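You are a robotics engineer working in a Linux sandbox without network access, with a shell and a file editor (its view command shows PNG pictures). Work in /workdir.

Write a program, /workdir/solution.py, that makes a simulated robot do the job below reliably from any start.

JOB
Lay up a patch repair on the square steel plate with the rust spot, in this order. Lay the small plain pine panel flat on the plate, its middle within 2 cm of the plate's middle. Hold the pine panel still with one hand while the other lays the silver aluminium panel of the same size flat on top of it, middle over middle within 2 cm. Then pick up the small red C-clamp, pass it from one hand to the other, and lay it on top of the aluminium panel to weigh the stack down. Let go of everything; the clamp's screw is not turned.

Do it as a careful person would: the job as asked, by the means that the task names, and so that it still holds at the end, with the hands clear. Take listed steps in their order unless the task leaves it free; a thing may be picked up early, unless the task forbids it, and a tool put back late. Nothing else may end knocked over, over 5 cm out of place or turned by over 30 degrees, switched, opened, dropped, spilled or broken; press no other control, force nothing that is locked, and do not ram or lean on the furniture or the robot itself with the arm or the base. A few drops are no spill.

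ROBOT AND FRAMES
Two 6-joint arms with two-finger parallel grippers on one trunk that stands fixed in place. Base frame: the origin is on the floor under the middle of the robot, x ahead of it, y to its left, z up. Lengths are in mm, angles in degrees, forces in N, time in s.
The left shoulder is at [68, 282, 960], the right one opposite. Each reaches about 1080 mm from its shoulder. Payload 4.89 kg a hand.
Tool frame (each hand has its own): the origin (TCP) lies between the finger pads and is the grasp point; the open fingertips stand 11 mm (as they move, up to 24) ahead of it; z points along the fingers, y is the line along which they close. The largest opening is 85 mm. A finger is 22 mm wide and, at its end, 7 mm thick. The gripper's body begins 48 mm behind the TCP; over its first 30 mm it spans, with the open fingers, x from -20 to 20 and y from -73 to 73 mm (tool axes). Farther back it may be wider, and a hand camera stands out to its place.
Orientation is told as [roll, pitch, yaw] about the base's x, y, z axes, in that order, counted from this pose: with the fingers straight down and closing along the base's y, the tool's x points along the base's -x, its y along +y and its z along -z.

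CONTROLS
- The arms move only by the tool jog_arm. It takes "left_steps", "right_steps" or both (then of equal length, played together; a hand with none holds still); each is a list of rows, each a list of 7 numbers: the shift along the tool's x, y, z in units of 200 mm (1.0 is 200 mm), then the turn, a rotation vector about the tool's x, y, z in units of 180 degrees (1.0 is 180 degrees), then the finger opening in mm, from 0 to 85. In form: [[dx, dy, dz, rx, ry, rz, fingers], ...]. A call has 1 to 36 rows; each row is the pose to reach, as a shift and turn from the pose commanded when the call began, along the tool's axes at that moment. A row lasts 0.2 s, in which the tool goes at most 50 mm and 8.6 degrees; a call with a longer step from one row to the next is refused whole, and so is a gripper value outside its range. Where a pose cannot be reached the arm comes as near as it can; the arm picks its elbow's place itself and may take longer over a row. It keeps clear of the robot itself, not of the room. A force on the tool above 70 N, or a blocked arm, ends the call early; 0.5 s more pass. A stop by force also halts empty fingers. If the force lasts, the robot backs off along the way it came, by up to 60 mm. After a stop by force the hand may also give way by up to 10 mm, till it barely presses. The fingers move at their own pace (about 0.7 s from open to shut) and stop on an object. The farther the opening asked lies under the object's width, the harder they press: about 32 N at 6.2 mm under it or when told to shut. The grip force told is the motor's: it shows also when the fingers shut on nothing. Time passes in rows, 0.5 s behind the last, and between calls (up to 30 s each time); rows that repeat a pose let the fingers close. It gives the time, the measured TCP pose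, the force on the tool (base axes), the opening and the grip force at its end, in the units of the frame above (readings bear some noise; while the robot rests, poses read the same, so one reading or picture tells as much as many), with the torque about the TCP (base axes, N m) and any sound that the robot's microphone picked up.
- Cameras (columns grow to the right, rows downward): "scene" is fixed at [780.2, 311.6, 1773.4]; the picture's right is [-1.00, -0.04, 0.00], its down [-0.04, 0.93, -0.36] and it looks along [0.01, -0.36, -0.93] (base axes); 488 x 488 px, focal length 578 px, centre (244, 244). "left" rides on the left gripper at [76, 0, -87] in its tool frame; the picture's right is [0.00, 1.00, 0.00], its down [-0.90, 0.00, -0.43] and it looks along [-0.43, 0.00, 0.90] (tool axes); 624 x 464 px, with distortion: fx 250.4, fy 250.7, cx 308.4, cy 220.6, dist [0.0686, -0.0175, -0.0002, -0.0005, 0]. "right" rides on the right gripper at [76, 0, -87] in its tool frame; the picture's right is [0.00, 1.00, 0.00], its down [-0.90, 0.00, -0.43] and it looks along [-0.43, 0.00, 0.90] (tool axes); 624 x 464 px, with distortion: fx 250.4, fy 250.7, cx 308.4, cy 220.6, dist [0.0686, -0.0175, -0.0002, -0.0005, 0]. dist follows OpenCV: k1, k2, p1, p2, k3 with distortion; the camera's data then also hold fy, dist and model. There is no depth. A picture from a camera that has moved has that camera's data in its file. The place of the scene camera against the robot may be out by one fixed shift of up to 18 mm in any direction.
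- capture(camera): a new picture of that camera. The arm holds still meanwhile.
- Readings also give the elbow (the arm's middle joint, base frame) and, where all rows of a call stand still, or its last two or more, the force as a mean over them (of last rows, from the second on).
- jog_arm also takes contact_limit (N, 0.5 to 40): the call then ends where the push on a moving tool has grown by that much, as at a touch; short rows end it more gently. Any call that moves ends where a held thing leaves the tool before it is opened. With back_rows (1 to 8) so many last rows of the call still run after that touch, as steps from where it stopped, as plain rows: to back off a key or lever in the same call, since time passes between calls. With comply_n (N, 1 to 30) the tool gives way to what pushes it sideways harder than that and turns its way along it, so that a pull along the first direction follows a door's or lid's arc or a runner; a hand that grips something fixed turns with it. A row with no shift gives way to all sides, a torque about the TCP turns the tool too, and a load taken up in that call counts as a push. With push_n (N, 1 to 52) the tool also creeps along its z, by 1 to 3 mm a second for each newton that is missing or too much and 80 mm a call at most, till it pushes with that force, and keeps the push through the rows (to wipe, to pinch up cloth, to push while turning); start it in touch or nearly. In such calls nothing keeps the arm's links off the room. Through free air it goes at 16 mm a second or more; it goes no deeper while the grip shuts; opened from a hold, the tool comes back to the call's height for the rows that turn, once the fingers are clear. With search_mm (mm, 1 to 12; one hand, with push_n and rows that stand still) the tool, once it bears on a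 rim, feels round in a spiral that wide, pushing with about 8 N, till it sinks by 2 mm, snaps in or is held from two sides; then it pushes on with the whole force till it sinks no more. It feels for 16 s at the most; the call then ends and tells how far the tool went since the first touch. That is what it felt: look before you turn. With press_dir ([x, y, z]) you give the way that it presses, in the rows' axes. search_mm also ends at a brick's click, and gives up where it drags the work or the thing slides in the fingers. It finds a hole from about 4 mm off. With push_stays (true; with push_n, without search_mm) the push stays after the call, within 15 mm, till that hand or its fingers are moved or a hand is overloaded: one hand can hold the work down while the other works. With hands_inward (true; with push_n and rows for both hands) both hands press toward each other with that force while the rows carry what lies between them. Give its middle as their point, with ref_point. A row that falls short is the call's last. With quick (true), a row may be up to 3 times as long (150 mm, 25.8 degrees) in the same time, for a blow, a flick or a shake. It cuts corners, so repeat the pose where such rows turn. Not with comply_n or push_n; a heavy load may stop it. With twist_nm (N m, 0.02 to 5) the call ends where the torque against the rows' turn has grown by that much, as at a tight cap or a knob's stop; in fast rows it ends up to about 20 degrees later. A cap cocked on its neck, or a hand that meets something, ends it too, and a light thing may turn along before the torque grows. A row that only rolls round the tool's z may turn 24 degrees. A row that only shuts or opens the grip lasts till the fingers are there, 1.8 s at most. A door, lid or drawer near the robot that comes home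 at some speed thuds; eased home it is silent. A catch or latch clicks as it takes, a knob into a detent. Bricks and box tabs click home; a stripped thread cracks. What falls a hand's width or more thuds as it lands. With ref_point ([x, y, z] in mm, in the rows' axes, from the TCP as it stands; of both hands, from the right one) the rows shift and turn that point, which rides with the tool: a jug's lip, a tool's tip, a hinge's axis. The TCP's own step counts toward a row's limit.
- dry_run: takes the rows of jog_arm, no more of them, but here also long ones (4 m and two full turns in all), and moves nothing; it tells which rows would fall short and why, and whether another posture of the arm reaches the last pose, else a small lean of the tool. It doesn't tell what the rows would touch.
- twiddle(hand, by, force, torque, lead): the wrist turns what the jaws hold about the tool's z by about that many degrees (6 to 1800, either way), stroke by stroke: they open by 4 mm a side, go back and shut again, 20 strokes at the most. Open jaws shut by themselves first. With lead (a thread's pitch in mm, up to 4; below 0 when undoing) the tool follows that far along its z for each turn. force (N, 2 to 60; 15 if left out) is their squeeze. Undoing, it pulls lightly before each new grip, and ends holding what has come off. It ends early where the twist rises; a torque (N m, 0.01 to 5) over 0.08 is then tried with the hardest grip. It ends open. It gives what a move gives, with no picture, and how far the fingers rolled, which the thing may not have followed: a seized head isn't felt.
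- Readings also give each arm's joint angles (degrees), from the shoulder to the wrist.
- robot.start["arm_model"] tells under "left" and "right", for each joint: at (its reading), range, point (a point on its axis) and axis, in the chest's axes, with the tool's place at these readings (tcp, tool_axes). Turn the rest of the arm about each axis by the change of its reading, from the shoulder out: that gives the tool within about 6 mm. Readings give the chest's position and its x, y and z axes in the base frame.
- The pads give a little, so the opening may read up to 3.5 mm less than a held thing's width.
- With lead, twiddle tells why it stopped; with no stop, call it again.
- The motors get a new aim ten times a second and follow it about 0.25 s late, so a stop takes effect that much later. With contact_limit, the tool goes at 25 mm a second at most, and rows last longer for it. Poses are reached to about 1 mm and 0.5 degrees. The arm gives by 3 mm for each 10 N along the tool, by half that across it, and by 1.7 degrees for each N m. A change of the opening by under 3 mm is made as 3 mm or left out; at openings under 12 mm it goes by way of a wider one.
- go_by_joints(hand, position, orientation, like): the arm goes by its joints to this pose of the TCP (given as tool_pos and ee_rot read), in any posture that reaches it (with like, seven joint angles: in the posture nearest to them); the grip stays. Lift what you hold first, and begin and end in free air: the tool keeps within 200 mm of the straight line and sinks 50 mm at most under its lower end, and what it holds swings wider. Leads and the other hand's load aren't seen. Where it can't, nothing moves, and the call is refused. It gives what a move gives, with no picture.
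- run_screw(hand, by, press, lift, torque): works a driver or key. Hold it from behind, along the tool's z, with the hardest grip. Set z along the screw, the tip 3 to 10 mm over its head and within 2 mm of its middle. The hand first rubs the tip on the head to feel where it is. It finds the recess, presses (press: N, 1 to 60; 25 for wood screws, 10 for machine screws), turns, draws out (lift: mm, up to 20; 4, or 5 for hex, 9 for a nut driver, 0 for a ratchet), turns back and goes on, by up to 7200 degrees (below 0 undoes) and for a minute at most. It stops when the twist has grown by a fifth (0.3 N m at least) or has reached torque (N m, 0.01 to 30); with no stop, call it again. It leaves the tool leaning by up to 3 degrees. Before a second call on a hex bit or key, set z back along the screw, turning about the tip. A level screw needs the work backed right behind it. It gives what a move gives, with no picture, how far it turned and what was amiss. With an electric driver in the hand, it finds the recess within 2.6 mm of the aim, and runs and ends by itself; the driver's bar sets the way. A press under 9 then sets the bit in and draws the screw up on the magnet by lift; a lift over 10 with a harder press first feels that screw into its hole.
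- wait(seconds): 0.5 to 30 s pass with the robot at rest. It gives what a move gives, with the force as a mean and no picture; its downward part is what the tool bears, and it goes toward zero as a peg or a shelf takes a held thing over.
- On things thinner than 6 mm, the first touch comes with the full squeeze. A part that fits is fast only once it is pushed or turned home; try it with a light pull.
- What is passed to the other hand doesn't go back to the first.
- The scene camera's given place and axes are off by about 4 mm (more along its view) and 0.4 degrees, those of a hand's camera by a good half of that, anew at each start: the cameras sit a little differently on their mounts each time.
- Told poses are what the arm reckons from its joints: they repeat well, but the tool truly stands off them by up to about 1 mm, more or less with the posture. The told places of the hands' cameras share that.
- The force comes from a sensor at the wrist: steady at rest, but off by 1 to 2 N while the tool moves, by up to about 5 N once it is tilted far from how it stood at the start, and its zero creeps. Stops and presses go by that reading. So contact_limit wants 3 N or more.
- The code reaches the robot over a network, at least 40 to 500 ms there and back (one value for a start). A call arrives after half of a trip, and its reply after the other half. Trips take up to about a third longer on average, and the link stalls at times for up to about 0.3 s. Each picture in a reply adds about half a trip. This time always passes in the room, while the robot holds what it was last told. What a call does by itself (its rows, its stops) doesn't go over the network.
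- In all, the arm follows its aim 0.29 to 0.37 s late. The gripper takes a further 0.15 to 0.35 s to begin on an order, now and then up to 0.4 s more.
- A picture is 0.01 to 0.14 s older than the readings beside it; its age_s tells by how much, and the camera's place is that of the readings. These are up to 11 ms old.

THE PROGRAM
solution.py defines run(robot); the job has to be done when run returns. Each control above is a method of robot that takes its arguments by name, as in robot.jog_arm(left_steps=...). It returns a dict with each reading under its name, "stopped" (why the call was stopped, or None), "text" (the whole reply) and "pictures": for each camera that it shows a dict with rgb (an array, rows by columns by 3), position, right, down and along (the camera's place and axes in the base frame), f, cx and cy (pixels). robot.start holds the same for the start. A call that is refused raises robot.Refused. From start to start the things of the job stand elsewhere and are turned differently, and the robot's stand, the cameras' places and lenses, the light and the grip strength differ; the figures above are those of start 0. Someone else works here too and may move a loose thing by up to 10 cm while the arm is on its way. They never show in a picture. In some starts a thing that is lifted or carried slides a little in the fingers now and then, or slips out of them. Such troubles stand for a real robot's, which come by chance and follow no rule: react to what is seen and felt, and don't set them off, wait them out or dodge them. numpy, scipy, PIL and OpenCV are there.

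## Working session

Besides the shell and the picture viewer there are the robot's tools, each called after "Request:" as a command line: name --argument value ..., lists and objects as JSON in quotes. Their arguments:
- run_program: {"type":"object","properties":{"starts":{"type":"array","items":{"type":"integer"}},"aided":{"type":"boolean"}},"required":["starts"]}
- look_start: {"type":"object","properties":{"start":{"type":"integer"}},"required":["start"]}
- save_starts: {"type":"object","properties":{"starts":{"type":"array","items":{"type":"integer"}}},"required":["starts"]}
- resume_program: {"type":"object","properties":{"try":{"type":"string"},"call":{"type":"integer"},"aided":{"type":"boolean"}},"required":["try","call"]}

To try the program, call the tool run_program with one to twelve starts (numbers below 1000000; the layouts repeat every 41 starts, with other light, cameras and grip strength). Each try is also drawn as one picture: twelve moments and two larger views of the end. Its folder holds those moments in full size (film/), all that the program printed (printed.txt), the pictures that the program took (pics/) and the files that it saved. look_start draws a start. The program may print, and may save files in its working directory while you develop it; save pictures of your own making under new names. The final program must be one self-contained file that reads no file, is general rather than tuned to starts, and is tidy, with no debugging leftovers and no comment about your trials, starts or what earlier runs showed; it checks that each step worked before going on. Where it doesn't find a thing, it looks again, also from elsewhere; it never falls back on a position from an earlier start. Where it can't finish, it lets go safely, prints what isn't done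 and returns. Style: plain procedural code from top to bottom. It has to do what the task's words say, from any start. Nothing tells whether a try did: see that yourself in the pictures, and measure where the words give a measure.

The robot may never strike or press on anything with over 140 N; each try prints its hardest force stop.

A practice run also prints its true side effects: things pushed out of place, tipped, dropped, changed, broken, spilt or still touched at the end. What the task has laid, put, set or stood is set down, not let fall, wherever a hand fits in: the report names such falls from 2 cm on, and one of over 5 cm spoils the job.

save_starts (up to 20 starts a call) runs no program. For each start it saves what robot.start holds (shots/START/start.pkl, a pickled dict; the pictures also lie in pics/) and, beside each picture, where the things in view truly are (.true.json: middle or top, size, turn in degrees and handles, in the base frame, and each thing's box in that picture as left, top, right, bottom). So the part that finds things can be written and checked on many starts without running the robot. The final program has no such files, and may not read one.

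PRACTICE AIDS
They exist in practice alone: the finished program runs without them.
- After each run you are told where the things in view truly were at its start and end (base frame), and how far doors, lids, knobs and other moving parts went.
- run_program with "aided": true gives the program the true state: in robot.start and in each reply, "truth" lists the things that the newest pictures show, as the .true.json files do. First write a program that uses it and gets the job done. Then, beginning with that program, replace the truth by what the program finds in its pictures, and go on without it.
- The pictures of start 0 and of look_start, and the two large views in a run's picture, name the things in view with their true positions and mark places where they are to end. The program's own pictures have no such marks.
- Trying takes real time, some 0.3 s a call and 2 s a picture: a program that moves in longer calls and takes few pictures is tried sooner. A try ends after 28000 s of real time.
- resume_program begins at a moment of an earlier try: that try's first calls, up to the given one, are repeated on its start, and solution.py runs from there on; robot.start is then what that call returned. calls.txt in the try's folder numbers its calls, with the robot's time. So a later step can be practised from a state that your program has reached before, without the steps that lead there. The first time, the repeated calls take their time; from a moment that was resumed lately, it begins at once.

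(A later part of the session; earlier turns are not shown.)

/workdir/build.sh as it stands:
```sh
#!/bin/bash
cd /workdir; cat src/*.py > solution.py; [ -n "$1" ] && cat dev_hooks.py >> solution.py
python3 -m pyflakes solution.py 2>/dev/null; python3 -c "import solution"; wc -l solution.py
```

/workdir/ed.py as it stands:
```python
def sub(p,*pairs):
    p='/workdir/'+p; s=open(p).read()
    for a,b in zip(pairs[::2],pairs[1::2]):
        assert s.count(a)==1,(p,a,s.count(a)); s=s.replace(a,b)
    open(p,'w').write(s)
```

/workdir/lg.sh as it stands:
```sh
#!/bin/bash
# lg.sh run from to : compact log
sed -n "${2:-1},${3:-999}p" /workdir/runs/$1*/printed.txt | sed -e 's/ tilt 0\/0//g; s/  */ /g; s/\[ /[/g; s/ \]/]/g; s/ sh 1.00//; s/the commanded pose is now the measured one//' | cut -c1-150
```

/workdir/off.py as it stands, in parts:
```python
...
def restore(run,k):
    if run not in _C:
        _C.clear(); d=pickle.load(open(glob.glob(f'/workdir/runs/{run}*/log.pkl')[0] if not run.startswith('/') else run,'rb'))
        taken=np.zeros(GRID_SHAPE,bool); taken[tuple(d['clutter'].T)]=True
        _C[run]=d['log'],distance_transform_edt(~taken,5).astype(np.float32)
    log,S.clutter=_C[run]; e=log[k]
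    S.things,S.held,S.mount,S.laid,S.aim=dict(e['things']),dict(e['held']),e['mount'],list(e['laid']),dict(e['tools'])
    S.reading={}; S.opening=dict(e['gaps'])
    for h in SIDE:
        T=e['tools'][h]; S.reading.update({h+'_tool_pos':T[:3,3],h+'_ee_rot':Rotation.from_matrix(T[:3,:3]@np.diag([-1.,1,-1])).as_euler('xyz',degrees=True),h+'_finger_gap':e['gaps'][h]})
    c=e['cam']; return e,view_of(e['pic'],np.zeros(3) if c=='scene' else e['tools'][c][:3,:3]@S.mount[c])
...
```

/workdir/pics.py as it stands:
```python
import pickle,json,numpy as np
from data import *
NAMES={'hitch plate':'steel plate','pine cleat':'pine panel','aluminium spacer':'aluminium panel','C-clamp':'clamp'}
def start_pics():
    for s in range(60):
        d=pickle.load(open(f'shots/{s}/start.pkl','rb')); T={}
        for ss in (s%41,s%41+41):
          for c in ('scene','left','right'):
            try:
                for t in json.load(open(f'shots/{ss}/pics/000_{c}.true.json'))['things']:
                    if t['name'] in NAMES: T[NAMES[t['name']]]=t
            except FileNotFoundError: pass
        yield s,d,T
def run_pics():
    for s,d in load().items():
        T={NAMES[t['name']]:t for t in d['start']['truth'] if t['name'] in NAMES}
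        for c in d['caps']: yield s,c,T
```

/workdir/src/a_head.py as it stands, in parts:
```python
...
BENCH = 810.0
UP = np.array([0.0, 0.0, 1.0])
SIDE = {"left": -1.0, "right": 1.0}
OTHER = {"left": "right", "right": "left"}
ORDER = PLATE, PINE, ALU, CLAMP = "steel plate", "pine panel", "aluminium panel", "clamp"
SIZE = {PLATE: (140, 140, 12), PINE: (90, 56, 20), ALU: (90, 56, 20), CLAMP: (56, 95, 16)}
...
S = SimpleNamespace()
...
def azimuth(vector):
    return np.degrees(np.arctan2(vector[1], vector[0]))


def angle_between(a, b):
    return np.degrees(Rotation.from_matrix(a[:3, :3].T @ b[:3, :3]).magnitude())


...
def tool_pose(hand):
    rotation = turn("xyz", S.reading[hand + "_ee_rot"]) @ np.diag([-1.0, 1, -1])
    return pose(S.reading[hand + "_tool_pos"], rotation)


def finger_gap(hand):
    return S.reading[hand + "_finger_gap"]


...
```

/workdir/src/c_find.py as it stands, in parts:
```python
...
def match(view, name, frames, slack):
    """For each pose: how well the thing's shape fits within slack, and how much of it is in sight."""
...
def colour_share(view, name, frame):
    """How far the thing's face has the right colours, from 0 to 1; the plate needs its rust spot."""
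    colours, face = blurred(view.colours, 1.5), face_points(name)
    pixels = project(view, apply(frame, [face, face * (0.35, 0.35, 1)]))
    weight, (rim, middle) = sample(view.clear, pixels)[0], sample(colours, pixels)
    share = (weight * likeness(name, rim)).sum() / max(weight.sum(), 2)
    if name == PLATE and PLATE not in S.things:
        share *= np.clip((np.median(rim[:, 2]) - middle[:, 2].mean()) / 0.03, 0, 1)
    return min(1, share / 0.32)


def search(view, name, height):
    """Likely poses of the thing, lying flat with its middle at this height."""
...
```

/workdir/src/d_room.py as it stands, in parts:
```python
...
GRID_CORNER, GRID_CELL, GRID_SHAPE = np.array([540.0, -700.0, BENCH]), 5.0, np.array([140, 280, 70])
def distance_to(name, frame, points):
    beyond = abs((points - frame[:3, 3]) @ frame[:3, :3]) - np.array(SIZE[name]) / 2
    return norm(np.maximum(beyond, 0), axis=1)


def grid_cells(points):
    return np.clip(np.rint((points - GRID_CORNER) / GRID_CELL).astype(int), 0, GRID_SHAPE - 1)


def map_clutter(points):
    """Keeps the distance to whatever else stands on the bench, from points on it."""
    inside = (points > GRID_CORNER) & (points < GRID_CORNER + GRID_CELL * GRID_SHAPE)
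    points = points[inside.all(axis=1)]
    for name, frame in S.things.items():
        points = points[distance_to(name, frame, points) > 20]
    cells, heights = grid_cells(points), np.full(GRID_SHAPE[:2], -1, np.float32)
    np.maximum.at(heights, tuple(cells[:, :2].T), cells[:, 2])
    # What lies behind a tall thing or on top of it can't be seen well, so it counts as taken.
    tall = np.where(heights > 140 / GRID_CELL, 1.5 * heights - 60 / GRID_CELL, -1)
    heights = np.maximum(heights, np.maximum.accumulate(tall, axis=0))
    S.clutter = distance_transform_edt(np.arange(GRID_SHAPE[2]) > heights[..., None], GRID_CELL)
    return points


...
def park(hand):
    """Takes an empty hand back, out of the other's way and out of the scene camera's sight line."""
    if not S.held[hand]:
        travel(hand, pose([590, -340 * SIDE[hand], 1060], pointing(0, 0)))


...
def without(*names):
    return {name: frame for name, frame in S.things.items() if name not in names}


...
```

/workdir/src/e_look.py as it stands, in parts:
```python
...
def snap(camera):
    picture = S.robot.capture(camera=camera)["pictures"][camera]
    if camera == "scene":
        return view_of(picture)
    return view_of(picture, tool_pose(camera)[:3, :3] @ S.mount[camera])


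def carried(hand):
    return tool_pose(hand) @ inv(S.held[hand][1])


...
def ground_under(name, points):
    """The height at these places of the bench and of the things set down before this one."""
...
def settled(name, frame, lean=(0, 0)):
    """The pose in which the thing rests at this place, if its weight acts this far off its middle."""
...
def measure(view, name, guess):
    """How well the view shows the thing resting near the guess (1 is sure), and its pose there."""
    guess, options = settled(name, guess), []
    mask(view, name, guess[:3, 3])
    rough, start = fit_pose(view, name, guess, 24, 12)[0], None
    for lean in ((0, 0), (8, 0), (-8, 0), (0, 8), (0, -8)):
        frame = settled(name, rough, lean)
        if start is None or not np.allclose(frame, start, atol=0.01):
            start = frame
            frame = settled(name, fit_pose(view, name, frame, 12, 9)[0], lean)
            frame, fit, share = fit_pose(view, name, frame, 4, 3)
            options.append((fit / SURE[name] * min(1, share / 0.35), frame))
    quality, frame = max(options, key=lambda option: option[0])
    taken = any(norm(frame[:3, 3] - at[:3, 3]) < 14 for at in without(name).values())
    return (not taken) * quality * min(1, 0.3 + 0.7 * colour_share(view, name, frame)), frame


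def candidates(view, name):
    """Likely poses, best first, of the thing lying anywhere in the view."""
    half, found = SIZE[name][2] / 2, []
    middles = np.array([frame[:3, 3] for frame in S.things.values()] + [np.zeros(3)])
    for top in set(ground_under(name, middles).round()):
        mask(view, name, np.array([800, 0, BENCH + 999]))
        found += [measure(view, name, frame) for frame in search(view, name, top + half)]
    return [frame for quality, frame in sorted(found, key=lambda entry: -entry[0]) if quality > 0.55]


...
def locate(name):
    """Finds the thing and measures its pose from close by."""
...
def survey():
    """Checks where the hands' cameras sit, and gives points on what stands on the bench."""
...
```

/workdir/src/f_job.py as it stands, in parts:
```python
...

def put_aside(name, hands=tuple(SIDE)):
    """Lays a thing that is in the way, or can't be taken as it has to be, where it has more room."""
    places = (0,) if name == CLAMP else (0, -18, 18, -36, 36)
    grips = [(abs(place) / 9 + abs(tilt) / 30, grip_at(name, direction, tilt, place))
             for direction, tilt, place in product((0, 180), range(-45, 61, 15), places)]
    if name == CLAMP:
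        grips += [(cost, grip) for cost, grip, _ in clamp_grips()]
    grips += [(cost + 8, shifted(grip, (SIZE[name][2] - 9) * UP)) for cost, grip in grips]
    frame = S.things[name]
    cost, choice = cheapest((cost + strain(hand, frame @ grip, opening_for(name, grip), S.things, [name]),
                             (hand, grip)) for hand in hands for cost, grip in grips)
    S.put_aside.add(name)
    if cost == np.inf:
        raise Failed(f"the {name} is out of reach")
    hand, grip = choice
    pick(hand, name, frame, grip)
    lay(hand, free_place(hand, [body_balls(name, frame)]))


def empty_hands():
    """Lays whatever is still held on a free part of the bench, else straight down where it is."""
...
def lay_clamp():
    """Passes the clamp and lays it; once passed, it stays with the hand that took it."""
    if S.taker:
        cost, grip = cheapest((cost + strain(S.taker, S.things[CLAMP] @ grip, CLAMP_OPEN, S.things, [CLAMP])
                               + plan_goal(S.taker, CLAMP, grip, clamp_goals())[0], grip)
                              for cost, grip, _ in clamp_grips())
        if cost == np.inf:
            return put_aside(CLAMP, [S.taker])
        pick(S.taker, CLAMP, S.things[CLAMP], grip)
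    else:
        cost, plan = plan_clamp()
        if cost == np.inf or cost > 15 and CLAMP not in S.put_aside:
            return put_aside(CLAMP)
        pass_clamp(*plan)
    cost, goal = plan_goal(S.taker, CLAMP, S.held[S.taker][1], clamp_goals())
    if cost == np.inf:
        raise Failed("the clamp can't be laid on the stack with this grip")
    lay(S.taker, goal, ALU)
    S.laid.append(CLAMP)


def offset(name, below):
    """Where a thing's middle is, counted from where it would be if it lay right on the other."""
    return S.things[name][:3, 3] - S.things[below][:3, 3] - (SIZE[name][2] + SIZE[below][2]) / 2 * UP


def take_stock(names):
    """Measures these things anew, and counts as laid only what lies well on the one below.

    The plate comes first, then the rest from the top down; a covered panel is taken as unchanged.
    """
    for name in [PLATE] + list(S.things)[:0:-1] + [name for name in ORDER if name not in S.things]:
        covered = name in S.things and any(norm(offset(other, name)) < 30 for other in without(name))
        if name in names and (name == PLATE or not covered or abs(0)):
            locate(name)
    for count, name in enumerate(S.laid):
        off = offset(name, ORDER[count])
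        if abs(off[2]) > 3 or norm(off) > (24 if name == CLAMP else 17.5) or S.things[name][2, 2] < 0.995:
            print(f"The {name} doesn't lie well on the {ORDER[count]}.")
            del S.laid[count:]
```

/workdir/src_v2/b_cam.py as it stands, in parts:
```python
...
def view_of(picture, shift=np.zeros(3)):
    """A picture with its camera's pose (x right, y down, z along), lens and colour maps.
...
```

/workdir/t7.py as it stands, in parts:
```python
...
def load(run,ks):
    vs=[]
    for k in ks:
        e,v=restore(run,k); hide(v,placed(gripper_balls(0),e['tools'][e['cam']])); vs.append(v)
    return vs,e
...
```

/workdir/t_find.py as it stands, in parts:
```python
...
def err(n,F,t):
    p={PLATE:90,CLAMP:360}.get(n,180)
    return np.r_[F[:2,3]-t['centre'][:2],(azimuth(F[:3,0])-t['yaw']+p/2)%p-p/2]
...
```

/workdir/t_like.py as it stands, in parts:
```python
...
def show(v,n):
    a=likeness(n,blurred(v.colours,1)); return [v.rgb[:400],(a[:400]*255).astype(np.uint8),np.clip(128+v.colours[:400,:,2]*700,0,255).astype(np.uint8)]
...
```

```bash
cd /workdir && python3 - <<'E'
from ed import sub
sub('src/f_job.py','''    for name in [PLATE] + list(S.things)[:0:-1] + [name for name in ORDER if name not in S.things]:
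        covered = name in S.things and any(norm(offset(other, name)) < 30 for other in without(name))
        if name in names and (name == PLATE or not covered or abs(0)):
            locate(name)
    for count, name in enumerate(S.laid):
        off = offset(name, ORDER[count])
        if abs(off[2]) > 3 or norm(off) > (24 if name == CLAMP else 17.5) or S.things[name][2, 2] < 0.995:
            print(f"The {name} doesn't lie well on the {ORDER[count]}.")
            del S.laid[count:]
''','''    for name in dict.fromkeys([PLATE, *reversed(S.things), *ORDER]):
        if name in names and not covered(name):
            locate(name)
    for count, (name, below) in enumerate(zip(S.laid, ORDER)):
        frame = S.things[name]
        off = frame[:3, 3] - S.things[below][:3, 3] - (SIZE[name][2] + SIZE[below][2]) / 2 * UP
        if abs(off[2]) > 2 or norm(off) > (24 if name == CLAMP else 17.5) or frame[2, 2] < 0.995:
            print(f"The {name} doesn't lie well on the {below}.")
            del S.laid[count:]


def next_step():
    """Clears away what has fallen on the work, or else lays the thing that is due."""
    due = ORDER[1 + len(S.laid)]
    for name, frame in reversed(S.things.items()):
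        if name not in (PLATE, due, *S.laid) and frame[2, 3] > BENCH + SIZE[name][2] / 2 + 1:
            return put_aside(name)
    {PINE: lay_pine, ALU: lay_aluminium, CLAMP: lay_clamp}[due]()


def first_look():
    """Maps the bench, and notes where the scene camera shows the things of the job."""
    S.points = survey()
    map_clutter()
    for hand in SIDE:
        park(hand)
    scene = snap("scene")
    for name in ORDER:
        for frame in candidates(scene, name)[:1]:
            S.things[name] = frame
    map_clutter()


def run(robot):
    S.robot, S.reading = robot, robot.start
    S.shoulder = {hand: np.add(robot.start["chest position"], robot.start["arm_model"][hand]["point"][0])
                  for hand in SIDE}
    S.aim = {hand: tool_pose(hand) for hand in SIDE}
    S.opening, S.held = dict.fromkeys(SIDE, 85), dict.fromkeys(SIDE)
    S.mount, S.bias = dict.fromkeys(SIDE, np.zeros(3)), {}
    S.things, S.laid, S.put_aside, S.taker = {}, [], set(), None
    S.points, S.clutter = None, np.full(GRID_SHAPE, 999.0)

    doubtful, troubles = ORDER, []
    for _ in range(20):
        try:
            if S.points is None:
                first_look()
            empty_hands()
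            take_stock(doubtful)
            map_clutter()
            if len(S.laid) == 3:
                print("The stack is laid up.")
                break
            next_step()
            doubtful = ORDER if len(S.laid) == 3 else list(S.things)[-1:]
        except (Failed, robot.Refused) as trouble:
            print(f"Trouble: {trouble}.")
            troubles.append(str(trouble))
            doubtful = ORDER
            if troubles[-4:] == [str(trouble)] * 4:
                break
    empty_hands()
    for hand in SIDE:
        with suppress(Failed):
            park(hand)
    for name in ORDER[1 + len(S.laid):]:
        print(f"Not done: the {name} isn't laid.")
''','''def offset(name, below):
    """Where a thing's middle is, counted from where it would be if it lay right on the other."""
    return S.things[name][:3, 3] - S.things[below][:3, 3] - (SIZE[name][2] + SIZE[below][2]) / 2 * UP
''','''def covered(name):
    """Whether this is a panel that another thing lies on."""
    if name not in (PINE, ALU) or name not in S.things:
        return False
    offs = [frame[:3, 3] - S.things[name][:3, 3] for frame in S.things.values()]
    return any(off[2] > 5 and norm(off[:2]) < 55 for off in offs)
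''','def put_aside(name, hands=tuple(SIDE)):','def put_aside(name):',
'''    frame = S.things[name]
    cost, choice''','''    frame, hands = S.things[name], [S.taker] if name == CLAMP and S.taker else SIDE
    cost, choice''','put_aside(CLAMP, [S.taker])','put_aside(CLAMP)')
sub('src/d_room.py','''def map_clutter(points):
    """Keeps the distance to whatever else stands on the bench, from points on it."""
    inside = (points > GRID_CORNER) & (points < GRID_CORNER + GRID_CELL * GRID_SHAPE)
    points = points[inside.all(axis=1)]
    for name, frame in S.things.items():
        points = points[distance_to(name, frame, points) > 20]
    cells, heights = grid_cells(points),''','''def map_clutter():
    """Keeps the distance to whatever else stands on the bench, from the points seen on it."""
    kept = ((S.points > GRID_CORNER) & (S.points < GRID_CORNER + GRID_CELL * GRID_SHAPE)).all(axis=1)
    for name, frame in S.things.items():
        kept &= distance_to(name, frame, S.points) > 16
    S.points = S.points[kept]
    cells, heights = grid_cells(S.points),''','''GRID_CELL)
    return points
''','''GRID_CELL)
''')
E
cat > dev_hooks.py <<'E'

# ---- dev hooks
import pickle, time, traceback, builtins
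np.set_printoptions(precision=1, suppress=True, linewidth=170)
_N = {'hitch plate': PLATE, 'pine cleat': PINE, 'aluminium spacer': ALU, 'C-clamp': CLAMP}
_T, _LOG, _CALLS, _TXT, _BRIEF = {}, [], [], [], []
def _p(*a): _TXT.append(' '.join(map(str, a)))
def print(*a):
    _p(*a); _BRIEF.append('%d:' % S.reading['t'] + ' '.join(map(str, a)).replace('Trouble: ', '').replace('the ', '').replace(' panel', '').replace(' hand', ''))
class _R:
    def __init__(s, r): s.r, s.start, s.Refused = r, r.start, r.Refused
    def __getattr__(s, k):
        def f(**a):
            out = getattr(s.r, k)(**a)
            _CALLS.append((k, len(_LOG), {x: y for x, y in a.items() if 'steps' not in x}, out.get('text') if k != 'capture' else ''))
            if k == 'capture':
                _T.clear()
                for t in out.get('truth', []):
                    if t['name'] in _N: _T[_N[t['name']]] = t
                _LOG.append(dict(cam=a['camera'], pic=out['pictures'][a['camera']], truth=dict(_T), all=out.get('truth', []), tools={h: tool_pose(h) for h in SIDE}, call=len(_CALLS), t=out['t'],
                                 gaps={h: finger_gap(h) for h in SIDE}, held=dict(S.held), things=dict(S.things), mount=dict(S.mount), laid=list(S.laid), calls=[]))
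            elif out.get('stopped') and ('contact_limit' not in a or 'as much as was asked' not in str(out['stopped'])): _p('   STOP call', len(_CALLS), 't', round(out['t']), str(out['stopped'])[:110], out['left_finger_gap'], out['right_finger_gap'])
            if 'sound' in out.get('text', '').lower() or 'thud' in out.get('text', '').lower(): _p('   SOUND', out['text'][-100:])
            return out
        return f
def _err(n, F):
    t = _T.get(n)
    if t is None: return ''
    p = {PLATE: 90, CLAMP: 360}.get(n, 180)
    return 'err %s yaw %.1f tilt %s/%.0f' % (F[:3, 3] - t['centre'], (azimuth(F[:3, 0]) - t['yaw'] + p / 2) % p - p / 2, t['tilt'], np.degrees(np.arccos(min(1, F[2, 2]))))
_DEPTH = [0]
def _wrap(name, show, quiet=False):
    f = globals()[name]
    def g(*a, **k):
        t0 = time.process_time(); _DEPTH[0] += quiet
        try: r = f(*a, **k)
        finally: _DEPTH[0] -= quiet
        if not _DEPTH[0]: show(r, time.process_time() - t0, *a, **k)
        return r
    globals()[name] = g
def _desc(T): return '(az %d tilt %d at %s)' % (azimuth(T[:3, 2]) if T[2, 2] > -.999 else azimuth(-T[:3, 0]), np.degrees(np.arccos(-T[2, 2].clip(-1, 1))) * (-1 if T[2, 0] > .01 else 1), T[:3, 3].round())
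def _fit(r, dt, view, name, guess, shift, spin, axes=(0, 1, 2)):
    _LOG[-1]['calls'].append((name, guess, shift, spin, axes))
    _p('  #%d %s %s %s fit %.2f sh %.2f moved %.1f/%.1f' % (len(_LOG) - 1, _LOG[-1]['cam'], 'SEAT' if shift == 14 else 'fit%d' % shift, name[:5], r[1], r[2], norm(r[0][:3, 3] - guess[:3, 3]), angle_between(r[0], guess)), _err(name, r[0]),
          ('| before %.2f %s' % (match(view, name, guess[None], 1)[0][0], _err(name, guess))) if shift == 14 else '')
def _meas(r, dt, view, name, guess):
    _LOG[-1]['calls'].append((name, guess, 24, 12, (0, 1, 2)))
    _p('  #%d %s measure %s q %.2f moved %.1f' % (len(_LOG) - 1, _LOG[-1]['cam'], name[:5], r[0], norm(r[1][:3, 3] - guess[:3, 3])), _err(name, r[1]))
_wrap('fit_pose', _fit); _wrap('measure', _meas, True)
_wrap('candidates', lambda r, dt, v, n: _p('  #%d %s candidates %s %d %.1fs' % (len(_LOG) - 1, _LOG[-1]['cam'], n[:5], len(r), dt), *[_err(n, F) for F in r[:1]]), True)
for _n in ('plan_pine', 'plan_clamp'): _wrap(_n, lambda r, dt, *a, _n=_n: _p(_n, 'cost %.1f %.0fs' % (r[0], dt)))
_wrap('mount_error', lambda r, dt, *a: _p('mount', r))
_wrap('come_in', lambda r, dt, h, tool, s: _p('  in', h, _desc(tool), 'off', tool_pose(h)[:3, 3] - tool[:3, 3], 't', round(S.reading['t']), 'call', len(_CALLS)))
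_wrap('take_hold', lambda r, dt, h, n, *a: _p('  closed', h, n[:5], finger_gap(h), S.reading[h + '_grasp_force'], np.array(S.reading[h + '_force'])))
_wrap('press_on', lambda r, dt, f, hd: _p('  pressed', tool_pose('left')[:3, 3] - (r @ hd)[:3, 3], np.array(S.reading['left_force'])))
_lg, _jg, _pa = let_go, jog, put_aside
def let_go(h, o):
    if S.held[h] and S.held[h][0] in S.things: _p('  release', h, _desc(tool_pose(h)), carried(h)[:3, 3] - S.things[S.held[h][0]][:3, 3], np.array(S.reading[h + '_force']), 'other', np.array(S.reading[OTHER[h] + '_force']), 'call', len(_CALLS))
    _lg(h, o)
def jog(h, poses, **k):
    if S.held[h] and len(poses) > 4:
        top = max((T @ inv(S.held[h][1]))[2, 3] for T in poses) - BENCH - 10
        if top > 95: _p('   HIGH carry', h, round(top))
    return _jg(h, poses, **k)
def put_aside(n):
    print('aside', n[:5]); _pa(n)
_run = run
def run(robot):
    try: _run(_R(robot))
    except Exception: print(traceback.format_exc()[-900:])
    builtins.print(*_BRIEF, '| cpu', round(time.process_time()), 'pics', len(_LOG))
    open('dev.txt', 'w').write('\n'.join(_TXT) + '\n')
    pickle.dump(dict(log=_LOG, calls=_CALLS, clutter=np.argwhere(S.clutter == 0).astype(np.int16)), open('log.pkl', 'wb'))
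E
sed -i 's#/printed.txt#/dev.txt#; s#runs/$1\*/#runs/$1/#' lg.sh; sed -i "s#runs/{run}\*/log.pkl#runs/{run}/log.pkl#" off.py
./build.sh dev; cat > t9.py <<'E'
from t_find import *
import sys
H={}; 
for s,st,T in start_pics():
    if s%int(sys.argv[1]): continue
    S.things={}; S.held=dict.fromkeys(SIDE); S.reading=st; S.shoulder={h:np.array([60,-420*SIDE[h],960.]) for h in SIDE}
    v=view_of(st['pictures']['scene'])
    for n in ORDER:
        t0=time.time(); c=candidates(v,n); dt=time.time()-t0
        if c: S.things[n]=c[0]
        e=err(n,c[0],T[n]) if c else None
        if e is None or norm(e[:2])>32 or abs(e[2])>6 or c[0][2,3]>822: print(s,n,e,len(c))
        H.setdefault(n,[]).append((dt,len(c)))
for n,a in H.items(): print(n,np.mean(a,0))
E
OMP_NUM_THREADS=1 python3 t9.py 2
```

```text
1344 solution.pyTraceback (most recent call last):
  File "/workdir/t9.py", line 9, in <module>
    t0=time.time(); c=candidates(v,n); dt=time.time()-t0
                      ^^^^^^^^^^
NameError: name 'candidates' is not defined
```

```bash
cd /workdir && head -12 t_find.py; sed -i 's/^from t_find import \*/from t_find import start_pics,err\nfrom off import */' t9.py; OMP_NUM_THREADS=1 python3 t9.py 2
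```

```text
exec(''.join(open('src/'+f).read() for f in ('a_head.py','b_cam.py','c_find.py')))
from pics import *
import time
D=load(); E=[]; S.laid=[]
def err(n,F,t):
    p={PLATE:90,CLAMP:360}.get(n,180)
    return np.r_[F[:2,3]-t['centre'][:2],(azimuth(F[:3,0])-t['yaw']+p/2)%p-p/2]
def mk(c,e):
    v=view_of(c['pic'],c['tool'][:3,:3]@e); g=gripper_balls(round(c['gap'])).copy(); g[:,:3]=apply(c['tool'],g[:,:3]); hide(v,g); return v
if __name__=='__main__':
  for s,d in D.items():
    T={NAMES[t['name']]:t for t in d['start']['truth'] if t['name'] in NAMES}; M={}
steel plate [1.2 1.5]
pine panel [4.2 9. ]
aluminium panel [ 6.3 14.8]
clamp [ 6.1 14.4]
```

```bash
cd /workdir && python3 - <<'E'
from ed import sub
sub('src/e_look.py','''    middles = np.array([frame[:3, 3] for frame in S.things.values()] + [np.zeros(3)])
    for top in set(ground_under(name, middles).round()):
''','''    for top in {BENCH, *ground_under(name, S.things.get(PLATE, np.eye(4))[None, :3, 3])}:
''')
E
cat > t9.py <<'E'
from t_find import start_pics,err
from off import *
import sys,off
H={}; M=[]
_m=off.measure
def mm(*a): r=_m(*a); M.append(r); return r
off.measure=mm
for s,st,T in start_pics():
    if s%int(sys.argv[1]): continue
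    S.things={}; S.held=dict.fromkeys(SIDE); S.reading=st; S.shoulder={h:np.array([60,-420*SIDE[h],960.]) for h in SIDE}
    v=view_of(st['pictures']['scene'])
    for n in ORDER:
        M.clear(); t0=time.time(); c=candidates(v,n); dt=time.time()-t0
        if c: S.things[n]=c[0]
        e=err(n,c[0],T[n]) if c else None
        if e is None or norm(e[:2])>32 or abs(e[2])>6 or c[0][2,3]>822: print(s,n,e,len(c))
        ok=[norm(err(n,F,T[n])[:2])<40 for q,F in M]
        H.setdefault(n,[]).append((dt,max([q for (q,F),o in zip(M,ok) if o],default=0),max([q for (q,F),o in zip(M,ok) if not o],default=0)))
np.set_printoptions(precision=2)
for n,a in H.items(): a=np.array(a); print(n,a[:,0].mean().round(1),np.percentile(a[:,1],[0,10,50]),np.percentile(a[:,2],[50,90,100]),(a[:,1]-a[:,2]).min().round(2))
E
OMP_NUM_THREADS=1 python3 t9.py 1
```

```text
Still running in the background as job /tmp/bash_jobs.1000/5e863afca3e7 (pid 4314).
```

```bash
cd /workdir; ls /tmp/bash_jobs.1000/5e863afca3e7; cat /tmp/bash_jobs.1000/5e863afca3e7/rc /tmp/bash_jobs.1000/5e863afca3e7/stdout /tmp/bash_jobs.1000/5e863afca3e7/stderr; ps aux | grep t9.py | head -3; grep -n "for top in" src/e_look.py
```

```text
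pid
rc
stderr
stdout
waiter
0
steel plate 1.2 [1.38 1.44 1.48] [0.38 0.76 1.08] 0.39
pine panel 4.5 [1.02 1.08 1.21] [0.91 1.01 1.11] 0.06
aluminium panel 4.4 [1.19 1.3  1.4 ] [0.95 1.13 1.26] 0.09
clamp 4.3 [1.57 1.61 1.65] [0.82 1.05 1.13] 0.5
agent     4448  0.0  0.0   1368   308 ?        R    21:33   0:00 grep t9.py
82:    for top in {BENCH, *ground_under(name, S.things.get(PLATE, np.eye(4))[None, :3, 3])}:
```

```bash
cd /workdir && python3 - <<'E'
from ed import sub
sub('src/c_find.py','return min(1, share / 0.32)','return share')
sub('src/e_look.py','min(1, 0.3 + 0.7 * colour_share(view, name, frame))','min(1, 0.3 + 2.2 * colour_share(view, name, frame))',
'''        found += [measure(view, name, frame) for frame in search(view, name, top + half)]
    return [frame for quality, frame in sorted(found, key=lambda entry: -entry[0]) if quality > 0.55]
''','''        for guess in search(view, name, top + half):
            quality, frame = measure(view, name, guess)
            if quality > 0.7 and all(norm(frame[:3, 3] - other[:3, 3]) > 5 for _, other in found):
                found.append((quality * (0.5 + colour_share(view, name, frame)), frame))
    return [frame for _, frame in sorted(found, key=lambda entry: -entry[0])]
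''')
sub('t9.py','r=_m(*a); M.append(r); return r','r=_m(*a); M.append((r[0]*(.5+colour_share(a[0],a[1],r[1])),r[1])); return r')
E
./build.sh dev; OMP_NUM_THREADS=1 python3 t9.py 5
```

```text
1346 solution.py
steel plate 1.1 [2.   2.08 2.21] [0.18 0.44 0.77] 1.47
pine panel 4.1 [1.56 1.57 1.84] [0.87 1.17 1.41] 0.21
aluminium panel 4.0 [1.78 1.88 2.12] [1.16 1.63 1.71] 0.13
clamp 4.0 [2.35 2.36 2.48] [0.81 1.45 1.52] 0.93
```

Request:
run_program --starts '[1,3,5,0]' --aided true

```text
start 1: the program ran to its end; ended at 4 s after 3 calls; force stops 0; side effects: none; picture: runs/016_start1/film.png
truly, at the start (base frame, mm): pine cleat middle [826.0, -146.0, 820.0], turned 0.0 degrees; hitch plate middle [831.0, 3.0, 816.0], turned 58.0 degrees; aluminium spacer middle [929.0, -263.0, 820.0], turned 0.0 degrees; C-clamp middle [798.0, 263.0, 818.0], turned -161.0 degrees; pipe coupling middle [825.0, 380.0, 832.0], turned -107.0 degrees; screw assortment box middle [955.0, 174.0, 855.0], turned 8.0 degrees
truly, at the end (base frame, mm): pine cleat middle [826.0, -146.0, 820.0], turned 0.0 degrees; hitch plate middle [831.0, 3.0, 816.0], turned 58.0 degrees; aluminium spacer middle [929.0, -263.0, 820.0], turned 0.0 degrees; C-clamp middle [798.0, 263.0, 818.0], turned -161.0 degrees; screw assortment box middle [955.0, 174.0, 855.0], turned 8.0 degrees; pipe coupling middle [825.0, 380.0, 832.0], turned -107.0 degrees; terminal board middle [1030.0, -170.0, 824.0], turned -90.0 degrees
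3:on.py", line 1253, in run
    first_look()
    ~~~~~~~~~~^^
  File "solution.py", line 1228, in first_look
    S.points = survey()
               ~~~~~~^^
  File "solution.py", line 927, in survey
    view = look_from(hand, pose([666, y_near, 983], pointing(0, 0)))
  File "solution.py", line 891, in look_from
    return snap(hand)
  File "solution.py", line 790, in snap
    picture = S.robot.capture(camera=camera)["pictures"][camera]
              ~~~~~~~~~~~~~~~^^^^^^^^^^^^^^^
  File "solution.py", line 1293, in f
    _LOG.append(dict(cam=a['camera'], pic=out['pictures'][a['camera']], truth=dict(_T), all=out.get('truth', []), tools={h: tool_pose(h) for h in SIDE}, call=len(_CALLS), t=out['t'],
                                                                                                                                                                             ~~~^^^^^
KeyError: 't'
 | cpu 1 pics 0

start 3: the program ran to its end; ended at 4 s after 3 calls; force stops 0; side effects: none; picture: runs/016_start3/film.png
truly, at the start (base frame, mm): pine cleat middle [780.0, -230.0, 820.0], turned 0.0 degrees; hitch plate middle [882.0, -80.0, 816.0], turned -167.0 degrees; aluminium spacer middle [745.0, -339.0, 820.0], turned 0.0 degrees; C-clamp middle [734.0, 43.0, 818.0], turned -16.0 degrees; screw assortment box middle [955.0, 174.0, 855.0], turned 8.0 degrees; pipe coupling middle [825.0, 380.0, 832.0], turned -107.0 degrees
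truly, at the end (base frame, mm): pine cleat middle [780.0, -230.0, 820.0], turned 0.0 degrees; hitch plate middle [882.0, -80.0, 816.0], turned -167.0 degrees; aluminium spacer middle [745.0, -339.0, 820.0], turned 0.0 degrees; C-clamp middle [734.0, 43.0, 818.0], turned -16.0 degrees; screw assortment box middle [955.0, 174.0, 855.0], turned 8.0 degrees; pipe coupling middle [825.0, 380.0, 832.0], turned -107.0 degrees; terminal board middle [1030.0, -170.0, 824.0], turned -90.0 degrees
3:on.py", line 1253, in run
    first_look()
    ~~~~~~~~~~^^
  File "solution.py", line 1228, in first_look
    S.points = survey()
               ~~~~~~^^
  File "solution.py", line 927, in survey
    view = look_from(hand, pose([666, y_near, 983], pointing(0, 0)))
  File "solution.py", line 891, in look_from
    return snap(hand)
  File "solution.py", line 790, in snap
    picture = S.robot.capture(camera=camera)["pictures"][camera]
              ~~~~~~~~~~~~~~~^^^^^^^^^^^^^^^
  File "solution.py", line 1293, in f
    _LOG.append(dict(cam=a['camera'], pic=out['pictures'][a['camera']], truth=dict(_T), all=out.get('truth', []), tools={h: tool_pose(h) for h in SIDE}, call=len(_CALLS), t=out['t'],
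                                                                                                                                                                             ~~~^^^^^
KeyError: 't'
 | cpu 1 pics 0

start 5: the program ran to its end; ended at 4 s after 3 calls; force stops 0; side effects: none; picture: runs/016_start5/film.png
truly, at the start (base frame, mm): pine cleat middle [873.0, -198.0, 820.0], turned 0.0 degrees; hitch plate middle [1029.0, -84.0, 816.0], turned 94.0 degrees; aluminium spacer middle [743.0, -411.0, 820.0], turned 0.0 degrees; C-clamp middle [801.0, 202.0, 818.0], turned 0.0 degrees; pipe coupling middle [825.0, 330.0, 832.0], turned -107.0 degrees; screw assortment box middle [955.0, 124.0, 855.0], turned 8.0 degrees
truly, at the end (base frame, mm): pine cleat middle [873.0, -198.0, 820.0], turned 0.0 degrees; hitch plate middle [1029.0, -84.0, 816.0], turned 94.0 degrees; aluminium spacer middle [743.0, -411.0, 820.0], turned 0.0 degrees; C-clamp middle [801.0, 202.0, 818.0], turned 0.0 degrees; screw assortment box middle [955.0, 124.0, 855.0], turned 8.0 degrees; pipe coupling middle [825.0, 330.0, 832.0], turned -107.0 degrees
3:on.py", line 1253, in run
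    first_look()
    ~~~~~~~~~~^^
  File "solution.py", line 1228, in first_look
    S.points = survey()
               ~~~~~~^^
  File "solution.py", line 927, in survey
    view = look_from(hand, pose([666, y_near, 983], pointing(0, 0)))
  File "solution.py", line 891, in look_from
    return snap(hand)
  File "solution.py", line 790, in snap
    picture = S.robot.capture(camera=camera)["pictures"][camera]
              ~~~~~~~~~~~~~~~^^^^^^^^^^^^^^^
  File "solution.py", line 1293, in f
    _LOG.append(dict(cam=a['camera'], pic=out['pictures'][a['camera']], truth=dict(_T), all=out.get('truth', []), tools={h: tool_pose(h) for h in SIDE}, call=len(_CALLS), t=out['t'],
                                                                                                                                                                             ~~~^^^^^
KeyError: 't'
 | cpu 1 pics 0

start 0: the program ran to its end; ended at 5 s after 3 calls; force stops 0; side effects: none; picture: runs/016_start0/film.png
truly, at the start (base frame, mm): pine cleat middle [790.0, -144.0, 820.0], turned 0.0 degrees; hitch plate middle [833.0, -11.0, 816.0], turned 166.0 degrees; aluminium spacer middle [1055.0, -77.0, 820.0], turned 0.0 degrees; C-clamp middle [802.0, 182.0, 818.0], turned 62.0 degrees; pipe coupling middle [875.0, 380.0, 832.0], turned -107.0 degrees; screw assortment box middle [1005.0, 174.0, 855.0], turned 8.0 degrees; shade cloth roll middle [985.0, 630.0, 1023.0], turned 5.0 degrees
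truly, at the end (base frame, mm): pine cleat middle [790.0, -144.0, 820.0], turned 0.0 degrees; hitch plate middle [833.0, -11.0, 816.0], turned 166.0 degrees; aluminium spacer middle [1055.0, -77.0, 820.0], turned 0.0 degrees; C-clamp middle [802.0, 182.0, 818.0], turned 62.0 degrees; screw assortment box middle [1005.0, 174.0, 855.0], turned 8.0 degrees; pipe coupling middle [875.0, 380.0, 832.0], turned -107.0 degrees
4:on.py", line 1253, in run
    first_look()
    ~~~~~~~~~~^^
  File "solution.py", line 1228, in first_look
    S.points = survey()
               ~~~~~~^^
  File "solution.py", line 927, in survey
    view = look_from(hand, pose([666, y_near, 983], pointing(0, 0)))
  File "solution.py", line 891, in look_from
    return snap(hand)
  File "solution.py", line 790, in snap
    picture = S.robot.capture(camera=camera)["pictures"][camera]
              ~~~~~~~~~~~~~~~^^^^^^^^^^^^^^^
  File "solution.py", line 1293, in f
    _LOG.append(dict(cam=a['camera'], pic=out['pictures'][a['camera']], truth=dict(_T), all=out.get('truth', []), tools={h: tool_pose(h) for h in SIDE}, call=len(_CALLS), t=out['t'],
                                                                                                                                                                             ~~~^^^^^
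KeyError: 't'
 | cpu 1 pics 0
```

```bash
cd /workdir && sed -i "s/t=out\['t'\],\$/t=S.reading['t'],/; s/format_exc()\[-900:\]/format_exc()[-450:]/" dev_hooks.py && grep -c "t=S.reading" dev_hooks.py && ./build.sh dev
```

```text
1
1346 solution.py
```

Request:
run_program --starts '[1,3]' --aided true

```text
start 1: the program ran to its end; ended at 206 s after 107 calls; force stops 0; side effects: none; picture: runs/017_start1/film.png
truly, at the start (base frame, mm): pine cleat middle [826.0, -146.0, 820.0], turned 0.0 degrees; hitch plate middle [831.0, 3.0, 816.0], turned 58.0 degrees; aluminium spacer middle [929.0, -263.0, 820.0], turned 0.0 degrees; C-clamp middle [798.0, 263.0, 818.0], turned -161.0 degrees; pipe coupling middle [825.0, 380.0, 832.0], turned -107.0 degrees; screw assortment box middle [955.0, 174.0, 855.0], turned 8.0 degrees
truly, at the end (base frame, mm): pine cleat middle [831.0, 2.0, 832.0], turned -80.0 degrees; hitch plate middle [831.0, 3.0, 816.0], turned 58.0 degrees; aluminium spacer middle [834.0, -15.0, 852.0], turned 100.0 degrees; C-clamp middle [826.0, -8.0, 870.0], turned -169.0 degrees; pipe coupling middle [825.0, 380.0, 832.0], turned -107.0 degrees; screw assortment box middle [955.0, 174.0, 855.0], turned 8.0 degrees
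truly, parts that move: soldering station switch turns from 0 (shut) to 50 (open) degrees: -0 at the start, -0 to -0 on the way, -0 at the end; grinding wheel turns from 0 (shut) to 360 (open) degrees: 0 at the start, 0 to 0 on the way, 0 at the end; grey stone grinder switch turns from 0 (shut) to 50 (open) degrees: -0 at the start, -0 to -0 on the way, -0 at the end
201:The stack is laid up. | cpu 33 pics 34

start 3: the program ran to its end; ended at 351 s after 173 calls; force stops 0; side effects: none; picture: runs/017_start3/film.png
truly, at the start (base frame, mm): pine cleat middle [780.0, -230.0, 820.0], turned 0.0 degrees; hitch plate middle [882.0, -80.0, 816.0], turned -167.0 degrees; aluminium spacer middle [745.0, -339.0, 820.0], turned 0.0 degrees; C-clamp middle [734.0, 43.0, 818.0], turned -16.0 degrees; screw assortment box middle [955.0, 174.0, 855.0], turned 8.0 degrees; pipe coupling middle [825.0, 380.0, 832.0], turned -107.0 degrees
truly, at the end (base frame, mm): pine cleat middle [884.0, -81.0, 832.0], turned -148.0 degrees; hitch plate middle [882.0, -80.0, 816.0], turned -167.0 degrees; aluminium spacer middle [850.0, -360.0, 820.0], turned -18.0 degrees; C-clamp middle [734.0, 43.0, 818.0], turned -16.0 degrees; screw assortment box middle [955.0, 174.0, 855.0], turned 8.0 degrees
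truly, parts that move: soldering station switch turns from 0 (shut) to 50 (open) degrees: -0 at the start, -0 to -0 on the way, -0 at the end
134:aluminium slipped out of right. 173:left was stopped on its way. 225:left was stopped on its way. 278:left was stopped on its way. 329:left was stopped on its way. 350:Not done: aluminium isn't laid. 350:Not done: clamp isn't laid. | cpu 45 pics 54
```

```bash
cd /workdir && ./lg.sh 017_start1 7; echo; ./lg.sh 017_start3 11 50; cat > calls.py <<'E'
import pickle,sys,re
d=pickle.load(open(f'runs/{sys.argv[1]}/log.pkl','rb'))
for k in range(int(sys.argv[2]),int(sys.argv[3])+1):
    c=d['calls'][k-1]; print(k,c[0],c[2],re.sub(r'\s+',' ',c[3] or '')[:int(sys.argv[4]) if len(sys.argv)>4 else 400])
E
```

```text
 #9 right measure steel q 1.35 moved 7.8 err [0.2 -0.5 0.] yaw 0.2
 #10 left measure clamp q 1.55 moved 5.3 err [0.4 -0.9 0.] yaw -0.0
 #11 right measure alumi q 1.53 moved 11.8 err [0.5 -0.9 0.] yaw 0.0
 #12 right measure pine q 1.47 moved 9.3 err [0.3 -1. 0.] yaw 0.2
plan_pine cost 0.7 1s
 #13 right fit12 pine fit 0.64 moved 1.0/0.0 err [-0.2 -0.1 0.] yaw 0.2 
 in right (az -179 tilt -9 at [828. -146. 834.]) off [-0.6 0.3 -0.] t 67 call 34
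 #14 right fit6 pine fit 0.64 sh 0.95 moved 1.4/0.2 err [0.6 0.1 -1.1] yaw 0.3 
 closed right pine 56.0 36.4 [-1.5 0.8 0.4]
 #15 right SEAT pine fit 0.54 sh 0.83 moved 0.2/0.2 err [0.2 -1.2 -1.1] yaw 0.1 | before 0.58 err [0.1 -1. -1.1] yaw 0.1
 #15 right fit12 steel fit 0.65 sh 0.64 moved 0.9/0.0 err [-0.6 -0.9 0.] yaw 0.2 
 #16 right SEAT pine fit 0.67 sh 0.83 moved 0.1/0.4 err [-0.4 -0.7 -1.3] yaw 0.1 | before 0.71 err [-0.4 -0.6 -1.3] yaw 0.1
 release right (az 99 tilt -10 at [831. 1. 846.]) [-0.3 0.2 -0.2] [0.1 0.2 -0.5] other [-0.1 0. -0.6] call 43
 #17 right measure pine q 1.33 moved 1.0 err [0.2 -0.5 0.] yaw 0.3
 #18 right fit12 alumi fit 0.68 moved 0.9/0.6 err [0.4 -0. 0.] yaw 0.6 
 in right (az 0 tilt 9 at [927. -263. 834.]) off [-0.1 -0.3 0.1] t 96 call 51
 #19 right fit6 alumi fit 0.69 sh 0.90 moved 1.3/0.0 err [1.1 0.1 -1.] yaw 0.6 
 closed right alumi 56.0 40.9 [1.6 -0.5 -0.2]
 #20 left fit12 pine fit 0.63 moved 2.9/0.2 err [-0.1 -3.4 0.] yaw 0.1 
 in left (az -79 tilt 34 at [822. 50. 847.]) off [0.7 0.1 -0.7] t 109 call 59
 #21 left fit6 pine fit 0.53 moved 0.4/0.0 err [0. -3.1 0.2] yaw 0.1 
 closed left pine 56.0 37.4 [-1.4 -1.4 0.2]
 #22 right SEAT alumi fit 0.65 sh 0.80 moved 2.3/0.2 err [-1.1 1.5 -0.8] yaw -0.1 | before 0.53 err [-1. 0.8 1.3] yaw -0.1
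 #23 right SEAT alumi fit 0.64 sh 0.80 moved 0.6/0.2 err [-1. 1. -0.9] yaw -0.2 | before 0.63 err [-1. 1.4 -0.4] yaw -0.2
 release right (az 98 tilt 9 at [834. -17. 868.]) [-0. -0.2 0.6] [-0.2 0.2 -2.] other [-0.6 -1.6 0.8] call 67
 #24 right measure alumi q 1.30 moved 2.0 err [0.5 -0.7 0.] yaw 0.3
plan_clamp cost 3.2 0s
 #25 left fit12 clamp fit 0.66 moved 2.2/0.7 err [0.3 -3.1 0.] yaw -0.8 
 in left (az -71 tilt 10 at [804. 267. 836.]) off [0.7 1.3 0.2] t 151 call 80
 #26 left fit6 clamp fit 0.61 moved 1.2/0.0 err [0. -2.4 0.9] yaw -0.8 
 closed left clamp 40.6 38.0 [-1. -0.1 0.2]
 #27 left SEAT clamp fit 0.64 sh 0.87 moved 3.5/2.6 err [-0.5 1.4 3.9] yaw -0.5 tilt 0/3 | before 0.66 err [-2.5 0.3 1.2] yaw -0.5
 #28 right fit12 clamp fit 0.55 sh 0.84 moved 1.9/0.9 err [-1.2 -1.2 0.3] yaw -1.5 
 in right (az 28 tilt 39 at [761. 210. 878.]) off [0.2 0.8 0.2] t 169 call 89
 #29 right fit6 clamp fit 0.53 sh 0.69 moved 9.1/8.6 err [7.2 -4.1 -1.6] yaw -10.1 
 closed right clamp 40.6 40.2 [3.1 -3.7 -0.9]
 #30 right SEAT clamp fit 0.42 sh 0.97 moved 12.4/3.9 err [-0.5 14.4 -0.8] yaw -0.8 tilt 0/4 | before 0.31 err [1.7 2.4 1.] yaw -0.8
 #30 right fit12 alumi fit 0.54 sh 0.85 moved 1.2/0.8 err [-0.5 0.2 0.] yaw -0.4 
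 #31 right SEAT clamp fit 0.34 moved 13.7/15.4 err [0.3 15.2 4.8] yaw -1.4 tilt 0/15 | before 0.32 err [2.4 2.3 0.9] yaw -1.4 tilt 0/1
 release right (az 99 tilt 40 at [843. -56. 889.]) [0.5 0.1 1.1] [0.6 -1.8 -0.2] other [-0.3 0.3 -0.2] call 100
 #32 right measure steel q 1.29 moved 0.4 err [-0.2 -1.1 0.] yaw 0.2
 #33 right measure clamp q 1.39 moved 0.9 err [-0.4 -0.9 0.] yaw 1.5
The stack is laid up.

plan_pine cost 0.7 1s
 #13 right fit12 pine fit 0.68 moved 0.5/0.2 err [0.3 -0.3 0.] yaw -0.1 
 in right (az 179 tilt -9 at [783. -230. 834.]) off [0.4 0.4 -0.1] t 64 call 32
 #14 right fit6 pine fit 0.68 sh 0.97 moved 2.5/0.0 err [1. -0.1 -2.4] yaw -0.1 
 closed right pine 56.0 33.7 [-0.2 -0.9 0.1]
 #15 right SEAT pine fit 0.62 sh 0.84 moved 7.4/0.2 err [-1.7 -1.5 -3.3] yaw 0.1 | before 0.25 err [-1.6 -1.5 4.] yaw 0.1
 #15 right fit12 steel fit 0.60 sh 0.65 moved 1.7/0.6 err [-0.9 -1.6 0.] yaw 0.6 
 #16 right SEAT pine fit 0.62 sh 0.84 moved 0.2/0.2 err [-1.4 -1.5 -2.6] yaw -0.4 | before 0.67 err [-1.4 -1.5 -2.8] yaw -0.4
 release right (az 30 tilt -10 at [879. -83. 852.]) [0.1 0.6 -0.7] [-0.4 0.3 2.6] other [0.5 0.3 0.6] call 41
 #17 right measure pine q 1.42 moved 2.0 err [1. -0.9 0.] yaw -0.9
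 #18 right fit12 alumi fit 0.66 moved 0.4/0.2 err [0.5 -0.3 0.] yaw -0.2 
 in right (az 179 tilt -9 at [748. -339. 834.]) off [0.8 0.8 0.3] t 100 call 49
 #19 right fit6 alumi fit 0.75 sh 0.96 moved 2.9/0.2 err [1.2 -0.2 -2.9] yaw -0.0 
 closed right alumi 56.0 36.7 [-0.7 -0.5 1.5]
 #20 left fit12 pine fit 0.62 moved 1.6/0.4 err [1.3 -2.4 0.] yaw -0.6 
 in left (az 30 tilt -65 at [834. -112. 842.]) off [-0.2 -0.7 1.5] t 119 call 57
 #21 left fit6 pine fit 0.68 moved 2.4/0.0 err [2.6 -1.4 -1.8] yaw -0.6 
 closed left pine 56.0 36.4 [0.4 3.9 4.4]
 HIGH carry right 179
 STOP call 60 t 125 stopped in row 14 (right hand): the held thing left the tool;  56.0 45.8
 SOUND ped in row 14 (right hand): the held thing left the tool; 
 release right (az 164 tilt -4 at [829. -308. 1014.]) [0. 0. 180.] [0.1 -0.7 0.3] other [1. 4.3 5.1] call 60
Trouble: the aluminium panel slipped out of the right hand.
 #22 right measure steel q 1.38 moved 1.6 err [0.5 -0.8 0.] yaw 0.2
 #23 right measure alumi q 1.62 moved 27.5 err [0.3 -0.8 0.] yaw -0.0
 #24 right measure pine q 1.42 moved 1.6 err [0.9 -1.1 0.] yaw -0.9
 #25 right measure clamp q 1.55 moved 0.0 err [0.9 -1.1 0.] yaw -0.4
 #26 right fit12 alumi fit 0.70 moved 0.7/0.2 err [-0.3 -0.9 0.] yaw 0.2 
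 in right (az 162 tilt -9 at [826. -336. 834.]) off [0.2 -0.7 0.9] t 162 call 78
 #27 right fit6 alumi fit 0.75 sh 0.96 moved 2.9/0.0 err [0.7 -0.9 -2.8] yaw 0.2 
 closed right alumi 56.0 36.4 [-1.4 0.4 0.8]
Trouble: the left hand was stopped on its way.
 #28 right SEAT alumi fit 0.59 sh 0.81 moved 0.2/0.8 err [1.5 0.3 -2.] yaw 0.2 tilt 0/1 | before 0.64 err [1.8 0.2 -2.] yaw 0.2
 #29 right SEAT alumi fit 0.50 sh 0.82 moved 1.9/1.1 err [1.7 0.2 -4.5] yaw 0.2 tilt 0/1 | before 0.55 err [1.2 0.3 -2.6] yaw 0.2
 release right (az 162 tilt -9 at [852. -361. 834.]) [0.1 0.4 -0.4] [-0.5 -0.2 -2.6] other [0.4 -0.2 -0.1] call 90
 #30 right measure steel q 1.38 moved 0.2 err [0.6 -1. 0.] yaw 0.2
 #31 right measure alumi q 1.56 moved 1.0 err [0.7 -0.7 0.] yaw -0.0
 #32 right measure pine q 1.40 moved 0.4 err [0.8 -0.7 0.] yaw -0.7
 #33 right measure clamp q 1.54 moved 0.3 err [1.2 -1. 0.] yaw -0.3
 #34 right fit12 alumi fit 0.71 moved 0.6/0.2 err [0.1 -0.6 0.] yaw 0.2 
```

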